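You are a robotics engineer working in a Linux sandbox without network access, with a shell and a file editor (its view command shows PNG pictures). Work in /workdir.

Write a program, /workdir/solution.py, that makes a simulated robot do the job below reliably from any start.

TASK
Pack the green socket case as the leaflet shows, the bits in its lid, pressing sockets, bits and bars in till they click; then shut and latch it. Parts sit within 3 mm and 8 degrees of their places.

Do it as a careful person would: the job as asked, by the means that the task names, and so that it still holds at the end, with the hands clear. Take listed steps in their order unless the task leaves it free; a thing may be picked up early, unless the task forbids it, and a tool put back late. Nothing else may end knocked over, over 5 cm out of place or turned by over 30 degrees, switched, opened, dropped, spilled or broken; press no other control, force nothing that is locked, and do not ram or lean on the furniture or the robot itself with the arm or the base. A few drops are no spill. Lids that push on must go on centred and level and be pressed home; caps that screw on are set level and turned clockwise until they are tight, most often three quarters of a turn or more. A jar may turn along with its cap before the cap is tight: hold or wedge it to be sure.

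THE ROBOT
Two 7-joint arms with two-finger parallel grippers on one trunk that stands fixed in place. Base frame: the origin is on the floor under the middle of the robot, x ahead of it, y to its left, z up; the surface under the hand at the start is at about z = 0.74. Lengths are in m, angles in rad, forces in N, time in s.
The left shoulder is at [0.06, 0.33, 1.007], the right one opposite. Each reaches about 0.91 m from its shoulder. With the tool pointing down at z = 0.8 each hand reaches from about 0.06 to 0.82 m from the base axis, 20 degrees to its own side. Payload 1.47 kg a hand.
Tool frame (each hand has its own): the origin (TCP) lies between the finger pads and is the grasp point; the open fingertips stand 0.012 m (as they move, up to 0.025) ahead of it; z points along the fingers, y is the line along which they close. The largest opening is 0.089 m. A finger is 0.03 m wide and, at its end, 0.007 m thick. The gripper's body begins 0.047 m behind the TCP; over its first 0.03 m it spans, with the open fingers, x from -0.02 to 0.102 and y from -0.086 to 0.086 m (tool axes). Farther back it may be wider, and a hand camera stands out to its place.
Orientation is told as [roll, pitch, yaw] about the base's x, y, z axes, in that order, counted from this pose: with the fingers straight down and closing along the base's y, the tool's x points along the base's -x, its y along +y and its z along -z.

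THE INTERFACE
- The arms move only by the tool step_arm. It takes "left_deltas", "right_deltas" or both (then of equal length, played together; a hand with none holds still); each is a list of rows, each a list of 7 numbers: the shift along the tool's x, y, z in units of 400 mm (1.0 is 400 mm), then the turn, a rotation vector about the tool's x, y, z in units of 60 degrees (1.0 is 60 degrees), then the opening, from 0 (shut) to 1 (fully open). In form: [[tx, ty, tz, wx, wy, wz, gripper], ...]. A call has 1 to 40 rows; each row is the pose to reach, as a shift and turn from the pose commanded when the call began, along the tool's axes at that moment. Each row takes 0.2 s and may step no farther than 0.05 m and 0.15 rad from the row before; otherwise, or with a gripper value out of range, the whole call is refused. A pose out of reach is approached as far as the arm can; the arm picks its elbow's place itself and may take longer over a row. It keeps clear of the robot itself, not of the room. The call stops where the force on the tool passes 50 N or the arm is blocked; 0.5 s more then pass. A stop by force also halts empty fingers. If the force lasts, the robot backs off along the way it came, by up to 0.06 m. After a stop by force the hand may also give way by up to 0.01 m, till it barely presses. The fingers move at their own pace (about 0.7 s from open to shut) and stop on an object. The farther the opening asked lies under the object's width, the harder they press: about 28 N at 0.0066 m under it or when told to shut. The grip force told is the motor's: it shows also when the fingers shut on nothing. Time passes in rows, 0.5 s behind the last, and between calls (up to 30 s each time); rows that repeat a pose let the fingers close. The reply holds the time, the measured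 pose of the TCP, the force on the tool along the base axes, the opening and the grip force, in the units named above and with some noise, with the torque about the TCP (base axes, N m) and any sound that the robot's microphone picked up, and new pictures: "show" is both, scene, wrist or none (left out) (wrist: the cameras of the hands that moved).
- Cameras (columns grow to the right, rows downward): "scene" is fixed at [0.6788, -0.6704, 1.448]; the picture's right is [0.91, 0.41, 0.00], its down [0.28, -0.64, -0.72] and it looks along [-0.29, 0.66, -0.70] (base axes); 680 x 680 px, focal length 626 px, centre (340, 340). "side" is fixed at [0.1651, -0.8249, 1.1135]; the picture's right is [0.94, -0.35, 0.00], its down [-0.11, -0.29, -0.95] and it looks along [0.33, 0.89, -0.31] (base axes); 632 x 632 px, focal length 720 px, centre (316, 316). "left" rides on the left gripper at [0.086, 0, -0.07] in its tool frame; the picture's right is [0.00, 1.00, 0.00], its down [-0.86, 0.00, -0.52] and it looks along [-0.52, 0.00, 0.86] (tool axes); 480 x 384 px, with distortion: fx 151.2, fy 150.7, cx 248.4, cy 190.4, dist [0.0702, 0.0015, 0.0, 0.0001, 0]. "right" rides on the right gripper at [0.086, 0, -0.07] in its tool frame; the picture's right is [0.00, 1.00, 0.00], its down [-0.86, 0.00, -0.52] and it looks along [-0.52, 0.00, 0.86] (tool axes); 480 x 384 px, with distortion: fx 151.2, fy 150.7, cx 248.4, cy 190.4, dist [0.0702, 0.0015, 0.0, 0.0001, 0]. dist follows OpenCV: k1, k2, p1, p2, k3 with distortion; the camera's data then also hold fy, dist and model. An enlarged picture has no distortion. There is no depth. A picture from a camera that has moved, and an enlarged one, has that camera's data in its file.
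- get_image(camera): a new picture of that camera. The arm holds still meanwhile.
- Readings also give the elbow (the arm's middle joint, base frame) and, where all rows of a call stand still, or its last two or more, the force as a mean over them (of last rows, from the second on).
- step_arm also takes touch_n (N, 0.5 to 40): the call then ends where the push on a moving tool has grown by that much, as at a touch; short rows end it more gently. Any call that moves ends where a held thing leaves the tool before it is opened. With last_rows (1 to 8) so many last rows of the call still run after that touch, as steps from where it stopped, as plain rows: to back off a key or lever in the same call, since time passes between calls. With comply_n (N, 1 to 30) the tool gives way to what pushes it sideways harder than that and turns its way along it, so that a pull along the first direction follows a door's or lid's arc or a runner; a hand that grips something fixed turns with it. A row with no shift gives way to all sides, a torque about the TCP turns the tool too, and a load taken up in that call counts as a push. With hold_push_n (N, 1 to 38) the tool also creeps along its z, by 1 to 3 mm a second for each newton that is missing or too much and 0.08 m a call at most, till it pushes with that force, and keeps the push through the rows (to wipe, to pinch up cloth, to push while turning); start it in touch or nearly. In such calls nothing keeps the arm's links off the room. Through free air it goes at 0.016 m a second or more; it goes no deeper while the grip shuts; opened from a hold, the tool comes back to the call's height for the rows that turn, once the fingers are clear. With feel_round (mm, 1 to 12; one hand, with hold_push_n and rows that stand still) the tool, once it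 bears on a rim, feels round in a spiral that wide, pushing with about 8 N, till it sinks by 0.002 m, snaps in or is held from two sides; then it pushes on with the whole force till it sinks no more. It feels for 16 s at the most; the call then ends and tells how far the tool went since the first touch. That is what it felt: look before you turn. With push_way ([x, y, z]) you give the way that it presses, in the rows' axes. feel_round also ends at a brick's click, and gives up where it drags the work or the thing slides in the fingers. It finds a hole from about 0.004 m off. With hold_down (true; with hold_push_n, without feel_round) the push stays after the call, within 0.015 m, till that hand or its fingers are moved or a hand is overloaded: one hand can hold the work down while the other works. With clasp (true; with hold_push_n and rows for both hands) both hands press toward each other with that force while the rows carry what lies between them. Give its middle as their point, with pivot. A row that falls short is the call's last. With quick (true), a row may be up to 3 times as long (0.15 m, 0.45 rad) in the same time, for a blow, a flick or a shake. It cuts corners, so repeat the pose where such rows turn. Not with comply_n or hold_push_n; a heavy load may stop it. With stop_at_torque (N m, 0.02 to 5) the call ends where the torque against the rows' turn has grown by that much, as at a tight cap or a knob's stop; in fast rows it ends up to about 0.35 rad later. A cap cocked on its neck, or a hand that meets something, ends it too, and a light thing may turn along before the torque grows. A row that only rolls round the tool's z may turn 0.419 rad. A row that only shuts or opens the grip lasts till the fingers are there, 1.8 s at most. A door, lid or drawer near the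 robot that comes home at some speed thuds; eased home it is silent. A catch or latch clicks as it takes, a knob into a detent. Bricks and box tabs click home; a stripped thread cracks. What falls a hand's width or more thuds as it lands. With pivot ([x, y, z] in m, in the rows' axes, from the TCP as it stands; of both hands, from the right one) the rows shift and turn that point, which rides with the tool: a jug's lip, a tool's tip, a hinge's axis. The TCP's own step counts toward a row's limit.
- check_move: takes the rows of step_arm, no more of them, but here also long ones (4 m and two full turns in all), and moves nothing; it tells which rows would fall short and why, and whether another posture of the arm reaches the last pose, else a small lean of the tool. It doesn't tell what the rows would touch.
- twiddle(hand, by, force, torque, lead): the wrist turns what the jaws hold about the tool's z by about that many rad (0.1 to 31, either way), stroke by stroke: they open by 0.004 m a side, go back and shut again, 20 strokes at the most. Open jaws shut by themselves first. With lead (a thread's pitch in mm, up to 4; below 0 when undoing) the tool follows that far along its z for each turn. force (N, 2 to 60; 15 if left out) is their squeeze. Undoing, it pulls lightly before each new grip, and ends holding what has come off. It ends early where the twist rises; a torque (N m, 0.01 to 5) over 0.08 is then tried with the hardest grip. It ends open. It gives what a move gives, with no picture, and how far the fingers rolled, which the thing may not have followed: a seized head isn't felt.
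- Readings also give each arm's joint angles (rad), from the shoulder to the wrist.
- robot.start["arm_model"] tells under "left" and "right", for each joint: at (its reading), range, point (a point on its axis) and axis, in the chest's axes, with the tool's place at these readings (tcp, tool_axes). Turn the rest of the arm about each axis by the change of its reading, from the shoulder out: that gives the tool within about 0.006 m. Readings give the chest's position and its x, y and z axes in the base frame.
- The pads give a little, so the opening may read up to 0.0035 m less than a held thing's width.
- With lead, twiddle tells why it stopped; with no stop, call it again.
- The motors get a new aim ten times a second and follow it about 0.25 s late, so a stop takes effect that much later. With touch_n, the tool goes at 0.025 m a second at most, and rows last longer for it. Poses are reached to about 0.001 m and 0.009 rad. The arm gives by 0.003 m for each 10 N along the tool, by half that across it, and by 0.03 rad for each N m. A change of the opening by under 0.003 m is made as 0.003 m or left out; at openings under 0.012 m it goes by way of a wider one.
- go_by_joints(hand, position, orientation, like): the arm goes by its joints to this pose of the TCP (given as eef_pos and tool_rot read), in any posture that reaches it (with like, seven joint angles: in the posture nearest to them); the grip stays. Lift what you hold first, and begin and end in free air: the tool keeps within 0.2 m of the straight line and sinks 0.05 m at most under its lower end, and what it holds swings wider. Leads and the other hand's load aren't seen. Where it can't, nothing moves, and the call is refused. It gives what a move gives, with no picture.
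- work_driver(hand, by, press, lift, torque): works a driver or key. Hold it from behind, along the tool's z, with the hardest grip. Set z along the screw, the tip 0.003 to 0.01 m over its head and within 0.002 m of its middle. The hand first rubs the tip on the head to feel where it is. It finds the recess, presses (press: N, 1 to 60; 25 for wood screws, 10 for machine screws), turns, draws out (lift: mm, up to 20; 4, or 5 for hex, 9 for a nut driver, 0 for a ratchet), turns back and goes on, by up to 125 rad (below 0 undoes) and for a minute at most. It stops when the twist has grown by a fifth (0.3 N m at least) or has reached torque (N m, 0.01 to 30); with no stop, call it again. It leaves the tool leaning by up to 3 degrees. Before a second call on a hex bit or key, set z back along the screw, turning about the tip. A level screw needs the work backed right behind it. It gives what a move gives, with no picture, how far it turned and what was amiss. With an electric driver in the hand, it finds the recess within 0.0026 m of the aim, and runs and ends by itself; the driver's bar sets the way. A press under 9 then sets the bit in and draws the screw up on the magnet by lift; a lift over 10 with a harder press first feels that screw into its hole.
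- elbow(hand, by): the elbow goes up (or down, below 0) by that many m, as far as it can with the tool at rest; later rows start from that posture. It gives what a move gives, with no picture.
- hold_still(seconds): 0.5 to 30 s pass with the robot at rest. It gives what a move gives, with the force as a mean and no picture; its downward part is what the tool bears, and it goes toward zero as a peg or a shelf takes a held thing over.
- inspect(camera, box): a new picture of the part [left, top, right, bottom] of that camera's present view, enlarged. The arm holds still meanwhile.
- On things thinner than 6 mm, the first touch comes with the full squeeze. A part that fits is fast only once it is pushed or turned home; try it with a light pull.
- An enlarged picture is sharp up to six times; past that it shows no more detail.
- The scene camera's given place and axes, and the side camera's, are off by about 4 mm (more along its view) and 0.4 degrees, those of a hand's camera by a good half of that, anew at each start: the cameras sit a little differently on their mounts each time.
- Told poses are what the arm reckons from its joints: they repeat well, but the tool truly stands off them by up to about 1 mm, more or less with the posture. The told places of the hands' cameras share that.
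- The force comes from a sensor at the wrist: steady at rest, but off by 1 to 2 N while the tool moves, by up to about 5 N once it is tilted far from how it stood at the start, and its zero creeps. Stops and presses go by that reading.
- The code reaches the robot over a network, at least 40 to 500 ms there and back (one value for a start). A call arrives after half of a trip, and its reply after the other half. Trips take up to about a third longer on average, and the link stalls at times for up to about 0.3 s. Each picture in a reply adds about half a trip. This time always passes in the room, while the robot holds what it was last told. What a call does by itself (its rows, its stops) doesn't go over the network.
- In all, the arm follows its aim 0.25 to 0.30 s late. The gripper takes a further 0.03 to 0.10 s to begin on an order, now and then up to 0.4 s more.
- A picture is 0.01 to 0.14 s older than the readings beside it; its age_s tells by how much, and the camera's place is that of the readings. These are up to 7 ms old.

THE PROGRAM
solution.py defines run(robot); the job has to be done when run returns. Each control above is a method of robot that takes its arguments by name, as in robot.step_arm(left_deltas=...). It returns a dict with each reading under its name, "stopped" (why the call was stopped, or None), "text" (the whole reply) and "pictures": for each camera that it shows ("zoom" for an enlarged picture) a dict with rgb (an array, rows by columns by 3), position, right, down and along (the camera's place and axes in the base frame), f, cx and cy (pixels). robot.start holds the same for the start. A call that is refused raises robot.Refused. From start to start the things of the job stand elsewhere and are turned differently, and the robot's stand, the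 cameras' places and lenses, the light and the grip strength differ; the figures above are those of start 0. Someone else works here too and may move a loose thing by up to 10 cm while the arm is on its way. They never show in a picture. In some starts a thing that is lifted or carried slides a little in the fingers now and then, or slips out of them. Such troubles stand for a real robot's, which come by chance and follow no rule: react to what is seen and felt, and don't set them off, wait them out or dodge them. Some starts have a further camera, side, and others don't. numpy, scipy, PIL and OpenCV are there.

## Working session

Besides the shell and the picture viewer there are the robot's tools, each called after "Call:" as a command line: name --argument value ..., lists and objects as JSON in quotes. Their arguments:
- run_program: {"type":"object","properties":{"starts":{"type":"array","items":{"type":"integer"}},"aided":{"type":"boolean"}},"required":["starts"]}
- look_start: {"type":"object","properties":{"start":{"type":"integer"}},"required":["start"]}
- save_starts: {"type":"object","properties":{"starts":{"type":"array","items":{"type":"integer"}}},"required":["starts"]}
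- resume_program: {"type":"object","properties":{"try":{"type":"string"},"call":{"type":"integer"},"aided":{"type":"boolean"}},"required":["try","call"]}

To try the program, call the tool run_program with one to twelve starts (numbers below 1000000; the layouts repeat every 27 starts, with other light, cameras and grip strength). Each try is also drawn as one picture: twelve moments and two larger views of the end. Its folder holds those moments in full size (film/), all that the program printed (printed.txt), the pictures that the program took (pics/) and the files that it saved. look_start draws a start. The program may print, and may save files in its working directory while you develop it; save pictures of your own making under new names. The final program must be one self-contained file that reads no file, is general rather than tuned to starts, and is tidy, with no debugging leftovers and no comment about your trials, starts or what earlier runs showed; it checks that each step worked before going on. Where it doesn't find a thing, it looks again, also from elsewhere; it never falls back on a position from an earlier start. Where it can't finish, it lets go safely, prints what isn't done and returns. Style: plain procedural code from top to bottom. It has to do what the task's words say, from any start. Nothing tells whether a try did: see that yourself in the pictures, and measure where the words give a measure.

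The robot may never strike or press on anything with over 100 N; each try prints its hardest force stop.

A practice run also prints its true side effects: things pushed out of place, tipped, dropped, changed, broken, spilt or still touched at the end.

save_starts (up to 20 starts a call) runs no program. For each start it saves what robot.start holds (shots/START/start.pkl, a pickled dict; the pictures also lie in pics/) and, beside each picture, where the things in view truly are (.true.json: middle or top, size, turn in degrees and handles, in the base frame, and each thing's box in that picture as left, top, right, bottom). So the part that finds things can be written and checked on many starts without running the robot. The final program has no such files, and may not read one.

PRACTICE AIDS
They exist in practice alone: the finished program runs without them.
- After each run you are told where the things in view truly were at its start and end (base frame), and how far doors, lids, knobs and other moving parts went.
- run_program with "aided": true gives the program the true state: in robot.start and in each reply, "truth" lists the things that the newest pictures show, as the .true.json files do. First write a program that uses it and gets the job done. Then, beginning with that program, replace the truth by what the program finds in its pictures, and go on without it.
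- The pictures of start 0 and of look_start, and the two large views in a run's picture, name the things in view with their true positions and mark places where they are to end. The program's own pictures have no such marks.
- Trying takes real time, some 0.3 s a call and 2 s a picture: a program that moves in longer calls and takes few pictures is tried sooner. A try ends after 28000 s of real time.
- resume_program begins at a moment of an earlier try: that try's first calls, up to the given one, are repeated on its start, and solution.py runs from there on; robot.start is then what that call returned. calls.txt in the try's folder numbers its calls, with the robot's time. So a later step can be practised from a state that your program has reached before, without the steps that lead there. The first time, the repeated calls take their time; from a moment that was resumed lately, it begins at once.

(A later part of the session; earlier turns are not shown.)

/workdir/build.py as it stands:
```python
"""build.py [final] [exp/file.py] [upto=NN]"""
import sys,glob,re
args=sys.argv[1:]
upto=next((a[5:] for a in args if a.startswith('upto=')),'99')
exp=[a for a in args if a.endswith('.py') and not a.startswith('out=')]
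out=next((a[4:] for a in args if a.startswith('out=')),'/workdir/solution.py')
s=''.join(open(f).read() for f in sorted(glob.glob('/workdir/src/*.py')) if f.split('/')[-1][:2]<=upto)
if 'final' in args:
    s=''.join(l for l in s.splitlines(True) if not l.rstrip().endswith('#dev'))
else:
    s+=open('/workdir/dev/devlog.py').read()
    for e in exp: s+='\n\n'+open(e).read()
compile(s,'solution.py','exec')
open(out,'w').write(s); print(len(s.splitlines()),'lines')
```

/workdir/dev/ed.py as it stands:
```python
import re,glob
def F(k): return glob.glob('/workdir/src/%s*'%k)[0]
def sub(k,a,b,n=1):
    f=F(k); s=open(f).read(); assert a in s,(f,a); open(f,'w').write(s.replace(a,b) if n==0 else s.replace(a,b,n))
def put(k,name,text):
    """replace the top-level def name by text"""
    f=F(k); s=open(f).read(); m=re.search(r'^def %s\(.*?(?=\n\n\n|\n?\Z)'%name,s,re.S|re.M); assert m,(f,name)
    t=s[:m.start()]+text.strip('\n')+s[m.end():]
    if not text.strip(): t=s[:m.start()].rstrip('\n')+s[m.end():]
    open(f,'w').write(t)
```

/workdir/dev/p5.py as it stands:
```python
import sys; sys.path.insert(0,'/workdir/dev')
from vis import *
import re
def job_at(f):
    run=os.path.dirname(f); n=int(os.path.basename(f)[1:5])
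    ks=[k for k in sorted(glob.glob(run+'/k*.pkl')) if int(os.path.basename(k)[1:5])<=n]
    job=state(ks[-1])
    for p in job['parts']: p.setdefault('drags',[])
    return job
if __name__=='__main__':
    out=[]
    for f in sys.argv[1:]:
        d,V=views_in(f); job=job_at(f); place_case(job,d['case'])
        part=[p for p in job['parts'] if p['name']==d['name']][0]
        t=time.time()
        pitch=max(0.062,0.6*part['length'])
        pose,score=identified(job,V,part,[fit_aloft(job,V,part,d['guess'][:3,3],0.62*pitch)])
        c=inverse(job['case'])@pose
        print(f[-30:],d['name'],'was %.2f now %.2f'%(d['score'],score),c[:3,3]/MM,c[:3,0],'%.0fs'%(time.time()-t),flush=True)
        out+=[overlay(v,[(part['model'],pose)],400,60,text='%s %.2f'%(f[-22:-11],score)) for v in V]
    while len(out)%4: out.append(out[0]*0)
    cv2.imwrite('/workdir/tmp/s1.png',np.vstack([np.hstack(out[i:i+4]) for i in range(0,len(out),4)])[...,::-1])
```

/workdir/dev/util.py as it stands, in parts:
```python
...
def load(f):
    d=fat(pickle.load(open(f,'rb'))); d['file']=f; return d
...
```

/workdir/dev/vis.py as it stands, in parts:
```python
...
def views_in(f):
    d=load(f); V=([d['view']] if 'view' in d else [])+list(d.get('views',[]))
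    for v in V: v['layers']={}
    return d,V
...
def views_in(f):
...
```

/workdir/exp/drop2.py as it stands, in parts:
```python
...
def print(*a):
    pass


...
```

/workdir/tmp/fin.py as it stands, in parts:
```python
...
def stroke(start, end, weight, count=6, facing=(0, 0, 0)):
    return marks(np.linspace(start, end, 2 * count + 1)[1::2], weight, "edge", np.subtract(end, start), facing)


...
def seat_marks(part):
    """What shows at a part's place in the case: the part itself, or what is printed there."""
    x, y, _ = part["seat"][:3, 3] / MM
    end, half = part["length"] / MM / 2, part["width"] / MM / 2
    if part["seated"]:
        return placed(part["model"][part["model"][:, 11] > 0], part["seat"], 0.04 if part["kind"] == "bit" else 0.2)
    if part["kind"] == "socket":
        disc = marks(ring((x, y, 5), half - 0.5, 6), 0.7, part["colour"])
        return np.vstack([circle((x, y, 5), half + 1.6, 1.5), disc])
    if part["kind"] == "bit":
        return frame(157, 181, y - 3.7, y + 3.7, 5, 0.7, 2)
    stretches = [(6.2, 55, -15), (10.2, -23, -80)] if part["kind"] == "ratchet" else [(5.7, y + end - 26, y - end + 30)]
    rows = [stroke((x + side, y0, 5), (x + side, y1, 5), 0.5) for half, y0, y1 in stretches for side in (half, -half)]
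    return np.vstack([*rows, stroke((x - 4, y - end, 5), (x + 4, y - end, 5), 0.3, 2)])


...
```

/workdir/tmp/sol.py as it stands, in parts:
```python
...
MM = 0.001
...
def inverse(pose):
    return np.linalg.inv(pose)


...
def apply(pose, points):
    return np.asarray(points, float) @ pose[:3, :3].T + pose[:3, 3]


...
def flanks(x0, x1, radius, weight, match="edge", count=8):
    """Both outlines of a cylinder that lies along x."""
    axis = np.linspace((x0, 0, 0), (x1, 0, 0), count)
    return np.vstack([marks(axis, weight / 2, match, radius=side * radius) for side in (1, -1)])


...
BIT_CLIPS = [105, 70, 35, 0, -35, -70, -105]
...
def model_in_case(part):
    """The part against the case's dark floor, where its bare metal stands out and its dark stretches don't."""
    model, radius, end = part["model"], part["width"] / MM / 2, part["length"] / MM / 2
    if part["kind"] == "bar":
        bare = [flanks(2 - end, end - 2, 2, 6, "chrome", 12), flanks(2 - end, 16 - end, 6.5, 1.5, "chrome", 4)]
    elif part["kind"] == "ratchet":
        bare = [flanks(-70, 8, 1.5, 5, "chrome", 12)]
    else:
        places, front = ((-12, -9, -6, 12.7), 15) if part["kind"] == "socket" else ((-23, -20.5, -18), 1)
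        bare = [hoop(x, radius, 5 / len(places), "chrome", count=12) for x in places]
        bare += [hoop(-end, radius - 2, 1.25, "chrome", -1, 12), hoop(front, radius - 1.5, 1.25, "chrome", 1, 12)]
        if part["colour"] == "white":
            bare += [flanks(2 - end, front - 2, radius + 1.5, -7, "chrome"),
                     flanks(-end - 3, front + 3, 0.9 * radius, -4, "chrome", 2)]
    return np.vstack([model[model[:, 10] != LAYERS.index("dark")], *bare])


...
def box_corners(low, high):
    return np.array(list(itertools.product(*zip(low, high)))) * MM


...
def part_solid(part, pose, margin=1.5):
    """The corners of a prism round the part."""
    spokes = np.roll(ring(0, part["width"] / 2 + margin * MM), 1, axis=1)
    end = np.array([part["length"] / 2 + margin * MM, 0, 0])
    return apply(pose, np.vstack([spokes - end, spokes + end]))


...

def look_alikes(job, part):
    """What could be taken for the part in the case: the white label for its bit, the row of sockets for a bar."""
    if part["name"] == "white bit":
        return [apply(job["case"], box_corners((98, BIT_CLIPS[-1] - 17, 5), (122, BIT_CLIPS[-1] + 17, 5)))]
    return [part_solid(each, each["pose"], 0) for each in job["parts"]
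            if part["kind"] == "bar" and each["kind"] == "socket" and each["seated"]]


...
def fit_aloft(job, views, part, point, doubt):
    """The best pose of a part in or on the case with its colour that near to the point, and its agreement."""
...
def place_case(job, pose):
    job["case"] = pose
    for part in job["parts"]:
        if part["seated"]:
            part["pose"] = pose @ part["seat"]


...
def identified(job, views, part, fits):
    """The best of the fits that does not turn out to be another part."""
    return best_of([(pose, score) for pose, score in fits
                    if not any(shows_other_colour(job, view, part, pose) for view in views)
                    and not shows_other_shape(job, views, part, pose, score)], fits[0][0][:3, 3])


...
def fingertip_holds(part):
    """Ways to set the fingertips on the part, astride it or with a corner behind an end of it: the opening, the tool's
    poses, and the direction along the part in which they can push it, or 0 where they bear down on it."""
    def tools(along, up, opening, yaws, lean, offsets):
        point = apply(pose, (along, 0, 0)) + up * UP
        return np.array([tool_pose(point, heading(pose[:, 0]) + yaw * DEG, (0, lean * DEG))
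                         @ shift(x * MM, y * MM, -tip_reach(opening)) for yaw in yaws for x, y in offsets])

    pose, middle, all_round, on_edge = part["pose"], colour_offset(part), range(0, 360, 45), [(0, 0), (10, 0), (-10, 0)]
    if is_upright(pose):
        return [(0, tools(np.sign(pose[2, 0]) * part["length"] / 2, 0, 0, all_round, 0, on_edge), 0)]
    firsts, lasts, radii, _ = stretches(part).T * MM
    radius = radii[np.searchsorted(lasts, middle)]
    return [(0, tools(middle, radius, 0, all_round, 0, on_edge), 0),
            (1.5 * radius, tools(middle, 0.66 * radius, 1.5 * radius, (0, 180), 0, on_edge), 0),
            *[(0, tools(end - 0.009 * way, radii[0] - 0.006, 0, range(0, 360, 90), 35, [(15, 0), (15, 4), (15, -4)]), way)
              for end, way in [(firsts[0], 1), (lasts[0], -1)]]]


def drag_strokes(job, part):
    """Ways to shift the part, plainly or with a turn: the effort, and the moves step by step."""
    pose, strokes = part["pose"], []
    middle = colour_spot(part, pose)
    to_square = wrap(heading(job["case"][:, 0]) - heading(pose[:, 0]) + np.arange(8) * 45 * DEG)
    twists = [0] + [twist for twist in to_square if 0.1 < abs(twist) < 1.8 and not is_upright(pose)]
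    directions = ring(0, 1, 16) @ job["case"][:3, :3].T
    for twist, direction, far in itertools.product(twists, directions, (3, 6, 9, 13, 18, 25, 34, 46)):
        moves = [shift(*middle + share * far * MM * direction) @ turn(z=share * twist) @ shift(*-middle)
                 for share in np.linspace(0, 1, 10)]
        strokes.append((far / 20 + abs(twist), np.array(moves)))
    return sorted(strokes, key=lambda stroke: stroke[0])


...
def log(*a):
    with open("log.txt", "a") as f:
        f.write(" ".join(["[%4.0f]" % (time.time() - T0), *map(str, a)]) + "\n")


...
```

View /workdir/tmp/s1.png

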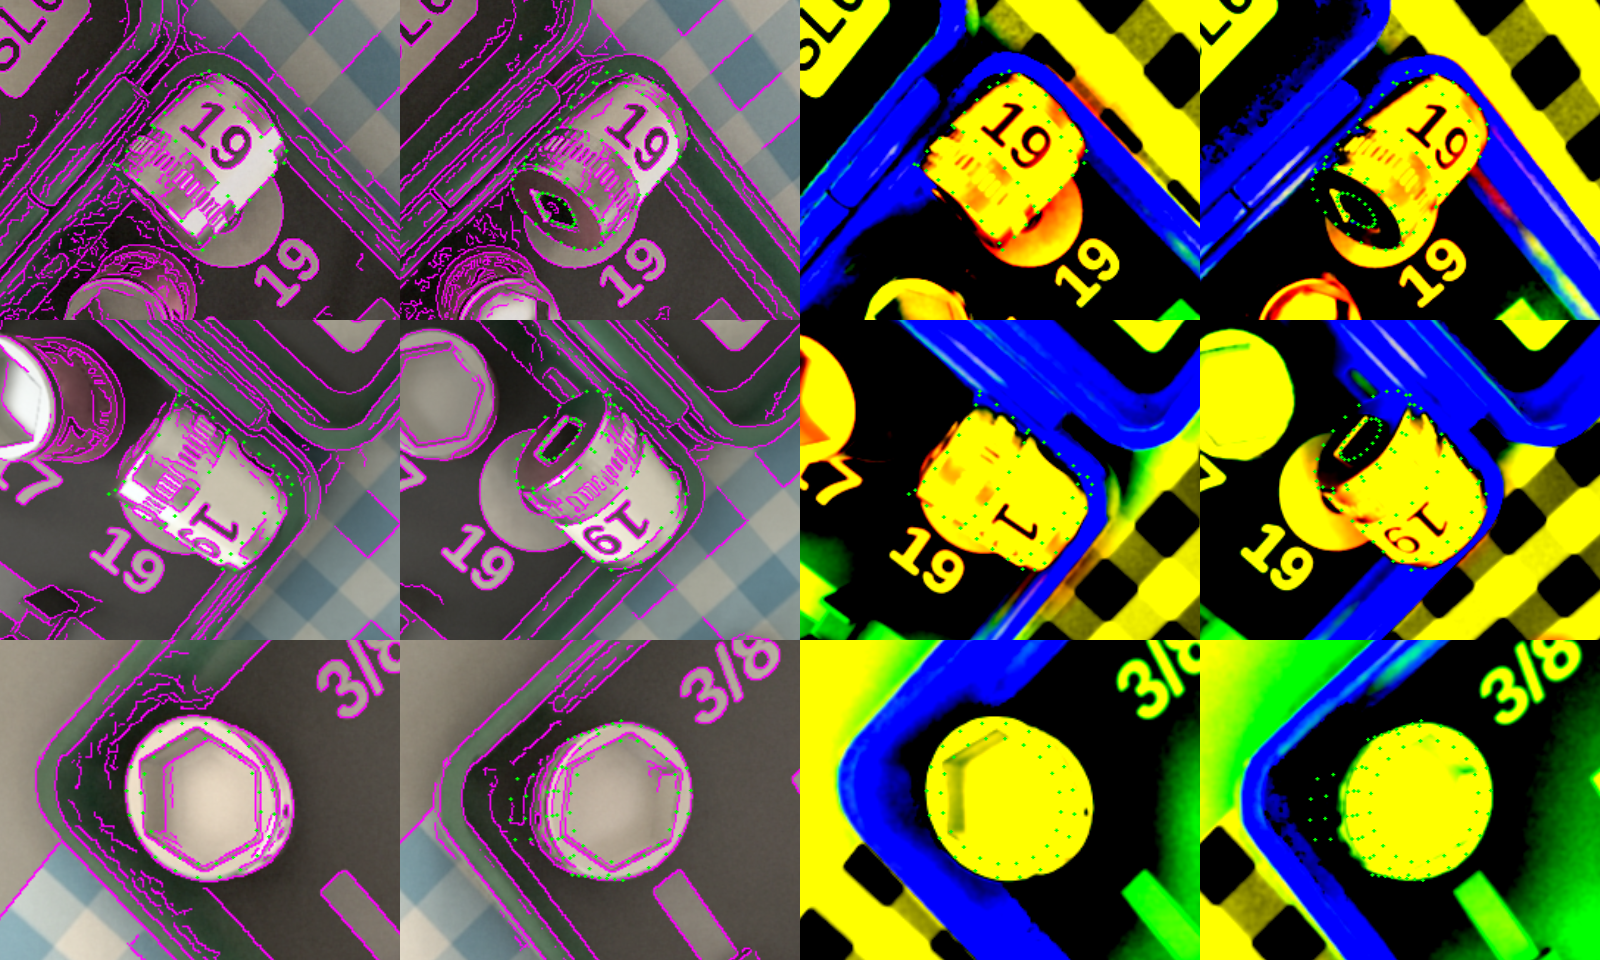

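```bash
cd /workdir && cat > tmp/e.py <<'EOF'
import sys; sys.path.insert(0,'/workdir/dev')
from ed import *
sub('40','''        if part["colour"] == "white":
            bare += [flanks(2 - end''','''        if part["name"] == "white bit":
            bare += [flanks(2 - end''')
put('40','look_alikes','''def look_alikes(job, part):
    """What could be taken for a white or bare part in the case: the white label, and the seated sockets."""
    label = apply(job["case"], box_corners((98, BIT_CLIPS[-1] - 17, 5), (122, BIT_CLIPS[-1] + 17, 5)))
    sockets = [part_solid(each, each["pose"], 0) for each in job["parts"] if each["kind"] == "socket" and each["seated"]]
    return [] if part["colour"] != "white" else [label] if part["kind"] == "bit" else sockets
''')
EOF
python3 tmp/e.py; cat > dev/p5c.py <<'EOF'
import sys; sys.path.insert(0,'/workdir/dev')
from p5 import *
fs=[]
for lg in sorted(glob.glob('/workdir/runs/03*/log.txt')+glob.glob('/workdir/runs/02[5-9]*/log.txt')):
    if 'search 19 mm' not in open(lg).read(): continue
    for f in sorted(glob.glob(os.path.dirname(lg)+'/d*search.pkl')):
        if load(f)['name']=='19 mm socket': fs.append(f)
print(len(fs))
for f in fs[int(sys.argv[1])::2]:
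    d,V=views_in(f); job=job_at(f); place_case(job,d['case']); part=job['parts'][7]
    pose,score=identified(job,V,part,[fit_aloft(job,V,part,d['guess'][:3,3],0.62*.062)])
    c=inverse(job['case'])@pose
    print(f[-29:-11],'was %.2f'%d['score'],np.round((inverse(job['case'])@d['pose'])[:3,3]/MM),'now %.2f'%score,np.round(c[:3,3]/MM),c[:3,0],flush=True)
EOF
(timeout 550 python3 dev/p5c.py 0 > tmp/a0.txt 2>&1 & sleep 3; timeout 550 python3 dev/p5c.py 1 > tmp/a1.txt 2>&1; wait); cat tmp/a0.txt tmp/a1.txt | sort
```

```text
325
325
s/035_start1/d0481 was 0.43 [  58. -115.   34.] now 0.68 [  58. -113.   24.] [ 0.01 -0.92 -0.4 ]
s/035_start1/d0485 was 0.48 [ 42. -78.  43.] now 0.57 [  55. -118.   27.] [ 0.54 -0.22 -0.81]
s/035_start1/d0489 was 0.44 [ 49. -75.  41.] now 0.47 [ 58. -99.  27.] [-0.02  1.   -0.09]
s/035_start1/d0493 was 0.46 [ 45. -45.  43.] now 0.00 [ 40. -71.  42.] [1. 0. 0.]
s/035_start1/d0499 was 0.43 [ 108. -101.   11.] now 0.51 [ 116. -107.   12.] [ 0.3  -0.07  0.95]
s/035_start1/d0505 was 0.40 [ 56. -10.  40.] now 0.40 [ 47. -38.  46.] [-0.31  0.02 -0.95]
s/035_start1/d0509 was 0.39 [107. -98.  12.] now 0.46 [114. -98.  20.] [-0.13 -0.46 -0.88]
s/035_start1/d0515 was 0.43 [ 44. -34.  46.] now 0.31 [50. 36. 19.] [-0.06  0.86  0.51]
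s/035_start1/d0521 was 0.34 [-46. -92.  14.] now 0.38 [-50. -74.   8.] [-1.   -0.01  0.01]
s/035_start1/d0525 was 0.32 [-47. -84.  28.] now 0.47 [-85. -44.  34.] [-0.28  0.28 -0.92]
s/035_start1/d0529 was 0.33 [121.   1.  12.] now 0.33 [143.  14.  39.] [-1.   -0.01  0.07]
s/035_start1/d0535 was 0.35 [-48. -30.  26.] now 0.48 [-92. -44.  47.] [0.11 0.42 0.9 ]
s/035_start1/d0539 was 0.41 [49. 73. 43.] now 0.33 [42. 66. 25.] [0.07 0.93 0.37]
s/035_start1/d0543 was 0.37 [39. 54. 45.] now 0.29 [35. 50. 43.] [-1.    0.04 -0.05]
s/035_start1/d0549 was 0.24 [ 163. -102.   45.] now 0.42 [ 205. -148.   26.] [-1.    0.    0.02]
s/035_start1/d0553 was 0.31 [163. -53.  39.] now 0.28 [211. -57.  13.] [-0.16 -0.81  0.56]
s/035_start1/d0559 was 0.30 [144.  81.  44.] now 0.32 [144.  82.  43.] [-1.   -0.05  0.05]
s/035_start1/d0565 was 0.38 [-46.  80.  16.] now 0.39 [-47.  80.  16.] [-0.22 -0.45  0.87]
s/035_start1/d0571 was 0.29 [162.  14.  40.] now 0.37 [246.  37.  26.] [-0.98 -0.03 -0.2 ]
s/035_start1/d0577 was 0.34 [ 56. 112.  44.] now 0.33 [ 52. 100.  46.] [ 0.02 -0.99 -0.12]
s/035_start1/d0581 was 0.51 [46. 80. 45.] now 0.38 [50. 94. 15.] [-0.01  0.99  0.17]
s/035_start1/d0587 was 0.28 [161.  54.  41.] now 0.40 [246.  36.  19.] [-0.95  0.   -0.32]
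s/035_start1/d0593 was 0.28 [126. 110.  23.] now 0.35 [169. 151.  20.] [-0.96 -0.11  0.26]
s/035_start1/d0599 was 0.37 [-46.  84.  18.] now 0.38 [-51.  80.  19.] [0.3  0.42 0.86]
s/035_start1/d0605 was 0.29 [169.  86.  13.] now 0.41 [240. 110.  34.] [ 0.02 -1.   -0.01]
s/035_start1/d0667 was 0.46 [ 50. -75.  43.] now 0.65 [  58. -112.   24.] [ 0.03 -0.91 -0.41]
s/035_start1/d0671 was 0.42 [ 50. -75.  43.] now 0.49 [ 59. -98.  32.] [-0.   -0.83 -0.56]
s/035_start1/d0677 was 0.46 [ 45. -78.  45.] now 0.59 [  52. -116.   32.] [ 0.66 -0.24 -0.72]
s/035_start1/d0681 was 0.46 [ 44. -74.  44.] now 0.32 [ 40. -77.  42.] [-0.61 -0.73 -0.3 ]
s/035_start1/d0685 was 0.43 [ 46. -35.  45.] now 0.36 [53. -8. 44.] [0.24 0.17 0.95]
s/035_start1/d0691 was 0.43 [ 108. -100.    9.] now 0.47 [ 111. -102.   22.] [-0.24  0.26 -0.93]
s/035_start1/d0697 was 0.40 [48. 16. 47.] now 0.40 [ 40. -23.  44.] [-0.3   0.72  0.63]
s/035_start1/d0701 was 0.38 [114. -94.  25.] now 0.45 [114. -96.  23.] [0.11 0.59 0.8 ]
s/035_start1/d0707 was 0.32 [-46. -92.  12.] now 0.39 [ -71. -152.   52.] [ 0.32 -0.07  0.94]
s/035_start1/d0711 was 0.32 [-45. -83.  16.] now 0.47 [-88. -47.  29.] [ 0.   -1.    0.03]
s/035_start1/d0715 was 0.32 [123.   1.  19.] now 0.37 [123.   2.  13.] [1.   0.   0.02]
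s/035_start1/d0721 was 0.34 [-47. -34.  29.] now 0.50 [-93. -45.  39.] [0.08 0.47 0.88]
s/035_start1/d0725 was 0.38 [55. 78. 42.] now 0.34 [52. 88. 39.] [0.14 0.51 0.85]
s/035_start1/d0729 was 0.42 [40. 17. 41.] now 0.30 [49. 64. 20.] [-0.05 -0.98 -0.17]
s/035_start1/d0735 was 0.26 [ 162. -102.   50.] now 0.38 [ 198. -152.   48.] [-0.93  0.05  0.36]
s/035_start1/d0739 was 0.26 [171. -46.  13.] now 0.29 [212. -59.   9.] [ 0.16 -0.78 -0.61]
s/035_start1/d0745 was 0.31 [140.  75.  17.] now 0.32 [140.  75.  17.] [ 0.19 -0.05  0.98]
s/035_start1/d0751 was 0.36 [-45.  81.  20.] now 0.37 [-54.  65.  46.] [-0.21  0.02  0.98]
s/035_start1/d0757 was 0.28 [241. -33.  21.] now 0.45 [244. -32.  24.] [-0.97  0.   -0.24]
s/035_start1/d0763 was 0.40 [ 52. 116.  40.] now 0.34 [ 56. 114.  42.] [ 0.46  0.37 -0.81]
s/035_start1/d0767 was 0.40 [39. 85. 42.] now 0.39 [ 7. 86. 14.] [-0.27  0.04 -0.96]
s/035_start1/d0773 was 0.28 [200.  53.  37.] now 0.38 [241.  41.  30.] [-0.01 -0.98  0.18]
s/035_start1/d0779 was 0.31 [123. 107.  12.] now 0.32 [122. 108.  13.] [1.   0.02 0.01]
s/035_start1/d0785 was 0.40 [-53.  80.  22.] now 0.39 [-53.  81.  24.] [-0.11 -0.23 -0.97]
s/035_start1/d0791 was 0.28 [170.  87.  13.] now 0.43 [243. 112.  27.] [ 0.01 -1.    0.02]
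s/035_start1/d0857 was 0.43 [  59. -116.   22.] now 0.66 [  59. -112.   23.] [-0.01 -0.92 -0.39]
s/035_start1/d0861 was 0.42 [ 53. -42.  43.] now 0.49 [  59. -100.   40.] [ 0.1  -0.4  -0.91]
s/035_start1/d0867 was 0.41 [ 49. -74.  43.] now 0.59 [  52. -116.   34.] [ 0.45 -0.2  -0.87]
s/035_start1/d0871 was 0.39 [ 53. -68.  41.] now 0.47 [ 46. -74.  39.] [0.13 0.4  0.91]
s/035_start1/d0875 was 0.41 [54. 17. 39.] now 0.41 [ 42. -12.  45.] [-0.02  0.01 -1.  ]
s/035_start1/d0881 was 0.49 [ 107. -102.    9.] now 0.47 [ 112. -105.   17.] [-0.34  0.23 -0.91]
s/035_start1/d0887 was 0.43 [40. -7. 45.] now 0.36 [ 40. -24.  44.] [-0.3   0.72  0.62]
s/035_start1/d0891 was 0.37 [111. -97.  21.] now 0.46 [114. -97.  19.] [-0.07 -0.53 -0.84]
s/035_start1/d0897 was 0.34 [-47. -90.  16.] now 0.39 [ -71. -152.   47.] [-0.98  0.09 -0.15]
s/035_start1/d0901 was 0.33 [-44. -85.  11.] now 0.48 [-89. -49.  23.] [-0.93 -0.15  0.34]
s/035_start1/d0905 was 0.31 [123.   2.  12.] now 0.31 [124.   2.  12.] [0.97 0.02 0.25]
s/035_start1/d0911 was 0.32 [-47. -29.  27.] now 0.47 [-89. -38.  48.] [-0.11 -0.61 -0.78]
s/035_start1/d0915 was 0.41 [49. 74. 44.] now 0.36 [56. 15. 42.] [ 0.28 -0.04 -0.96]
s/035_start1/d0919 was 0.41 [41. 53. 42.] now 0.27 [50. 67. 17.] [-0.01  0.95  0.3 ]
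s/035_start1/d0925 was 0.28 [162. -91.  38.] now 0.40 [ 191. -152.   46.] [ 0.76 -0.09 -0.65]
s/035_start1/d0929 was 0.29 [162. -52.  39.] now 0.30 [211. -55.  17.] [ 0.97 -0.02  0.23]
s/035_start1/d0935 was 0.31 [140.  75.  15.] now 0.32 [141.  70.  43.] [-0.14  0.04 -0.99]
s/035_start1/d0941 was 0.39 [-46.  82.  16.] now 0.40 [-45.  81.  19.] [-0.37 -0.36  0.86]
s/035_start1/d0947 was 0.24 [173. -18.  26.] now 0.45 [244. -33.  25.] [-0.97  0.01 -0.22]
s/035_start1/d0953 was 0.38 [ 49. 112.  42.] now 0.39 [ 52. 108.  47.] [-0.15 -0.11 -0.98]
s/035_start1/d0957 was 0.43 [47. 81. 47.] now 0.37 [50. 95. 15.] [-0.02  0.98  0.17]
s/035_start1/d0963 was 0.28 [199.  55.  39.] now 0.34 [238.  39.  42.] [-0.    1.   -0.04]
s/035_start1/d0969 was 0.32 [122. 108.  14.] now 0.32 [123. 107.  11.] [0.96 0.02 0.26]
s/035_start1/d0975 was 0.41 [-45.  85.  14.] now 0.43 [-46.  88.  18.] [ 0.1   0.02 -0.99]
s/035_start1/d0981 was 0.29 [162.  92.  42.] now 0.44 [243. 112.  28.] [-0.01 -1.    0.04]
s/035_start1/d1033 was 0.43 [  58. -116.   21.] now 0.68 [  58. -113.   23.] [ 0.01 -0.92 -0.4 ]
s/035_start1/d1037 was 0.46 [ 43. -77.  41.] now 0.59 [  52. -117.   32.] [ 0.44 -0.26 -0.86]
s/035_start1/d1041 was 0.48 [ 53. -44.  43.] now 0.46 [ 53. -96.  33.] [ 0.93 -0.28  0.25]
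s/035_start1/d1045 was 0.42 [ 48. -46.  42.] now 0.41 [ 40. -78.  41.] [ 0.29 -0.1  -0.95]
s/035_start1/d1051 was 0.41 [ 114. -106.   21.] now 0.49 [ 116. -107.   11.] [ 0.29 -0.05  0.96]
s/035_start1/d1057 was 0.38 [54. -9. 39.] now 0.41 [ 49. -42.  41.] [ 0.03 -0.47 -0.88]
s/035_start1/d1061 was 0.47 [ 46. -37.  41.] now 0.35 [ 40. -24.  44.] [-0.31  0.73  0.61]
s/035_start1/d1065 was 0.39 [108. -98.  13.] now 0.44 [121. -97.  24.] [-0.25 -0.15 -0.96]
s/035_start1/d1071 was 0.37 [-46. -92.  14.] now 0.38 [-49. -96.  13.] [-0.1   0.16 -0.98]
s/035_start1/d1075 was 0.32 [-48. -81.  24.] now 0.47 [-88. -47.  29.] [-0.   -1.   -0.02]
s/035_start1/d1079 was 0.33 [121.   2.  13.] now 0.35 [122.   1.  14.] [ 1.    0.01 -0.03]
s/035_start1/d1085 was 0.33 [-50. -34.  10.] now 0.43 [-90. -37.  48.] [-0.89 -0.24 -0.39]
s/035_start1/d1089 was 0.36 [49. 27. 47.] now 0.34 [51. 67. 28.] [0.06 0.14 0.99]
s/035_start1/d1093 was 0.38 [47. 51. 43.] now 0.30 [50. 66.  9.] [-0.03 -0.95  0.31]
s/035_start1/d1099 was 0.27 [163. -93.  42.] now 0.43 [ 203. -148.   26.] [ 1.   -0.01 -0.  ]
s/035_start1/d1103 was 0.28 [162. -52.  40.] now 0.29 [211. -55.  13.] [ 0.25 -0.11 -0.96]
s/035_start1/d1109 was 0.26 [145.  54.  42.] now 0.36 [141.  70.  40.] [-0.13  0.03 -0.99]
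s/035_start1/d1115 was 0.37 [-49.  78.  19.] now 0.39 [-47.  80.   8.] [ 0.05 -0.18  0.98]
s/035_start1/d1121 was 0.26 [165.  -0.  47.] now 0.42 [244.  37.  24.] [-0.95 -0.01 -0.3 ]
s/035_start1/d1127 was 0.45 [ 51. 113.  40.] now 0.38 [ 52. 100.  47.] [ 0.   -0.99 -0.11]
s/035_start1/d1131 was 0.48 [43. 81. 42.] now 0.37 [50. 95. 14.] [-0.03  0.98  0.2 ]
s/035_start1/d1137 was 0.27 [161.  54.  41.] now 0.36 [241.  43.  33.] [ 0.01 -0.99  0.1 ]
s/035_start1/d1143 was 0.30 [124. 110.  24.] now 0.37 [153. 153.  20.] [-0.95  0.01 -0.32]
s/035_start1/d1149 was 0.40 [-46.  84.  16.] now 0.39 [-46.  84.  16.] [-0.15  0.05  0.99]
s/035_start1/d1155 was 0.29 [169.  86.  12.] now 0.46 [243. 113.  34.] [-0.01 -1.    0.03]
s/035_start1/d1216 was 0.42 [  59. -110.   37.] now 0.64 [  59. -112.   24.] [ 0.04 -0.91 -0.41]
s/035_start1/d1220 was 0.42 [ 49. -33.  40.] now 0.47 [  52. -102.   32.] [0.48 0.17 0.86]
s/035_start1/d1226 was 0.42 [ 49. -73.  44.] now 0.58 [  53. -116.   30.] [ 0.46 -0.22 -0.86]
s/035_start1/d1230 was 0.48 [ 49. -41.  41.] now 0.37 [ 48. -78.  40.] [-0.    0.34 -0.94]
s/035_start1/d1234 was 0.44 [ 46. -37.  45.] now 0.34 [ 42. -36.  43.] [ 0.3  -0.45 -0.84]
s/035_start1/d1240 was 0.41 [ 108. -100.    9.] now 0.49 [ 110. -105.   17.] [-0.26  0.27 -0.93]
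s/035_start1/d1246 was 0.39 [ 46. -38.  41.] now 0.35 [ 40. -23.  45.] [-0.33  0.74  0.59]
s/035_start1/d1250 was 0.38 [107. -97.   9.] now 0.43 [116. -96.  12.] [-0.24  0.01 -0.97]
s/035_start1/d1256 was 0.32 [-46. -90.  17.] now 0.37 [ -71. -151.   47.] [ 0.93 -0.03  0.36]
s/035_start1/d1260 was 0.33 [-44. -84.  10.] now 0.48 [-88. -46.  30.] [-0.01 -1.   -0.05]
s/035_start1/d1264 was 0.29 [123.   1.  12.] now 0.32 [121.   2.  12.] [ 1.   -0.04  0.05]
s/035_start1/d1270 was 0.34 [-47. -28.  26.] now 0.45 [-90. -36.  45.] [-0.9  -0.25 -0.36]
s/035_start1/d1274 was 0.41 [55. 26. 43.] now 0.34 [54. 42. 41.] [ 0.94 -0.32  0.06]
s/035_start1/d1278 was 0.44 [48. 20. 42.] now 0.33 [50. 64. 16.] [-0.01  1.    0.07]
s/035_start1/d1284 was 0.31 [163. -91.  38.] now 0.42 [ 191. -152.   47.] [ 0.81 -0.09 -0.58]
s/035_start1/d1288 was 0.28 [162. -53.  41.] now 0.29 [211. -58.  10.] [ 0.25 -0.72 -0.64]
s/035_start1/d1294 was 0.28 [149.  83.  39.] now 0.31 [141.  81.  45.] [-0.99  0.15  0.03]
s/035_start1/d1300 was 0.36 [-45.  81.  18.] now 0.39 [-47.  81.  10.] [ 0.07 -0.17  0.98]
s/035_start1/d1306 was 0.27 [170. -18.  14.] now 0.32 [246.  38.  26.] [-0.64 -0.01 -0.77]
s/035_start1/d1312 was 0.36 [ 50. 116.  42.] now 0.39 [ 51. 109.  41.] [-0.05 -0.09 -0.99]
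s/035_start1/d1316 was 0.40 [37. 85. 43.] now 0.37 [37. 76. 47.] [-0.13  0.   -0.99]
s/035_start1/d1322 was 0.27 [163.  54.  44.] now 0.37 [244.  40.  43.] [-0.17 -0.35 -0.92]
s/035_start1/d1328 was 0.33 [127. 109.  30.] now 0.36 [153. 152.  19.] [-0.8   0.03 -0.6 ]
s/035_start1/d1334 was 0.38 [-50.  81.  19.] now 0.38 [-47.  84.  17.] [-0.19 -0.08  0.98]
s/035_start1/d1340 was 0.28 [170.  87.  13.] now 0.43 [244. 111.  25.] [ 0.11 -0.94 -0.32]
s/035_start1/d1406 was 0.44 [  59. -115.   23.] now 0.64 [  59. -112.   23.] [ 0.02 -0.92 -0.4 ]
s/035_start1/d1410 was 0.43 [ 49. -46.  43.] now 0.48 [ 58. -98.  26.] [0.02 0.98 0.18]
s/035_start1/d1416 was 0.41 [ 50. -74.  43.] now 0.61 [  53. -116.   33.] [ 0.48 -0.21 -0.85]
s/035_start1/d1420 was 0.38 [ 53. -68.  40.] now 0.44 [ 45. -73.  41.] [ 0.52  0.17 -0.83]
s/035_start1/d1424 was 0.42 [55. 19. 40.] now 0.34 [52.  9. 44.] [-0.01 -1.    0.  ]
s/035_start1/d1430 was 0.43 [ 108. -100.    8.] now 0.49 [ 117. -106.   15.] [-0.36  0.22 -0.9 ]
s/035_start1/d1436 was 0.41 [38. -9. 43.] now 0.35 [ 37. -18.  40.] [0.13 0.02 0.99]
s/035_start1/d1440 was 0.39 [121. -95.  41.] now 0.43 [115. -97.  12.] [-0.24  0.01 -0.97]
s/035_start1/d1446 was 0.33 [-46. -88.  11.] now 0.37 [ -69. -152.   46.] [ 0.97 -0.07  0.24]
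s/035_start1/d1450 was 0.36 [-47. -81.  34.] now 0.46 [-88. -45.  29.] [ 0.   -0.97 -0.23]
s/035_start1/d1454 was 0.31 [150.  15.  38.] now 0.31 [142. -33.  15.] [ 0.24 -0.36 -0.9 ]
s/035_start1/d1460 was 0.33 [-48. -31.  24.] now 0.48 [-90. -41.  44.] [-0.14 -0.63 -0.76]
s/035_start1/d1464 was 0.38 [50. 52. 42.] now 0.40 [60. 55. 35.] [-0.14  0.02 -0.99]
s/035_start1/d1468 was 0.40 [46. 18. 43.] now 0.31 [50. 64. 16.] [-0.02  1.    0.09]
s/035_start1/d1474 was 0.27 [ 162. -102.   48.] now 0.42 [ 190. -152.   51.] [ 0.52 -0.07 -0.85]
s/035_start1/d1478 was 0.28 [162. -52.  41.] now 0.37 [213. -34.   9.] [-0.1  -0.19  0.98]
s/035_start1/d1484 was 0.31 [139.  35.  16.] now 0.30 [144.  60.  11.] [ 0.11 -0.99 -0.04]
s/035_start1/d1490 was 0.44 [-38.  83.  45.] now 0.44 [-38.  83.  45.] [-0.17 -0.25  0.95]
s/035_start1/d1496 was 0.24 [165.  15.  38.] now 0.43 [243. -33.  24.] [-0.98  0.01 -0.19]
s/035_start1/d1502 was 0.38 [ 48. 113.  47.] now 0.35 [ 50. 114.  44.] [ 0.29 -0.25  0.92]
s/035_start1/d1506 was 0.36 [ 43. 113.  44.] now 0.35 [51. 94. 16.] [-0.05  1.    0.04]
s/035_start1/d1512 was 0.28 [162.  54.  40.] now 0.30 [212.  41.   9.] [-0.18 -0.91  0.37]
s/035_start1/d1518 was 0.30 [123. 108.  19.] now 0.30 [132. 109.  46.] [-0.07  0.99 -0.1 ]
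s/035_start1/d1524 was 0.40 [-46.  87.  22.] now 0.42 [-46.  88.  18.] [ 0.11  0.09 -0.99]
s/035_start1/d1530 was 0.28 [162. 106.  45.] now 0.43 [243. 118.  34.] [-0.01  1.    0.02]
s/035_start3/d0493 was 0.58 [205. 112.  24.] now 0.72 [204. 111.  21.] [-0.05 -0.07  1.  ]
s/035_start3/d0497 was 0.28 [202.  95.  38.] now 0.38 [205. 101.  47.] [-0.11 -0.28 -0.95]
s/035_start3/d0503 was 0.29 [118. 108.  17.] now 0.33 [124. 107.  29.] [ 0.97  0.08 -0.21]
s/035_start3/d0507 was 0.26 [142.  54.  41.] now 0.31 [144.  56.  13.] [ 0.04 -0.99  0.09]
s/035_start3/d0511 was 0.26 [209.  28.  26.] now 0.29 [162.  14.  37.] [-0.8  -0.13  0.59]
s/035_start3/d0517 was 0.34 [ 47. 112.  42.] now 0.39 [ 43. 108.  53.] [-0.01  0.05 -1.  ]
s/035_start3/d0523 was 0.35 [113.   0.  10.] now 0.33 [118.   2.  20.] [ 0.01 -1.    0.07]
s/035_start3/d0527 was 0.38 [49. 90. 42.] now 0.30 [40. 63. 22.] [0.06 0.99 0.12]
s/035_start3/d0533 was 0.28 [195. -67.  12.] now 0.31 [166. -53.  33.] [-0.99 -0.05  0.13]
s/035_start3/d0539 was 0.41 [ 45. -43.  43.] now 0.35 [ 49. -33.  45.] [ 0.03  0.96 -0.29]
s/035_start3/d0543 was 0.40 [ 107. -100.   11.] now 0.45 [118. -96.  18.] [-0.24 -0.63 -0.74]
s/035_start3/d0549 was 0.48 [47. 80. 41.] now 0.33 [30. 76. 28.] [ 0.08 -0.05  1.  ]
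s/035_start3/d0553 was 0.39 [44. 21. 39.] now 0.32 [50. 34. 18.] [-0.   -0.99  0.14]
s/035_start3/d0559 was 0.44 [ 47. -49.  44.] now 0.43 [ 47. -92.  15.] [-0.13  0.93  0.33]
s/035_start3/d0563 was 0.39 [ 47. -16.  42.] now 0.28 [ 36. -37.  42.] [-0.39  0.46  0.8 ]
s/035_start3/d0569 was 0.29 [ 163. -102.   43.] now 0.44 [ 206. -154.   43.] [-0.09 -0.16  0.98]
s/035_start3/d0573 was 0.41 [ 107. -102.   12.] now 0.42 [ 108. -103.   12.] [-0.13  0.94 -0.3 ]
s/035_start3/d0579 was 0.41 [ 48. -47.  40.] now 0.32 [ 48. -82.  44.] [ 0.04  0.2  -0.98]
s/035_start3/d0585 was 0.37 [-46.  86.  16.] now 0.40 [-47.  83.  12.] [ 0.06 -0.05 -1.  ]
s/035_start3/d0591 was 0.50 [ 51. -73.  40.] now 0.49 [  48. -108.   18.] [-0.01 -0.28  0.96]
s/035_start3/d0601 was 0.31 [-51. -35.   9.] now 0.37 [-86.  -9.  45.] [ 0.1  -0.99 -0.03]
s/035_start3/d0611 was 0.35 [-46. -84.  16.] now 0.41 [-51. -38.   9.] [-0.    1.    0.02]
s/035_start8/d0622 was 0.49 [  57. -118.   24.] now 0.62 [  57. -114.   23.] [-0.02 -0.92 -0.39]
```

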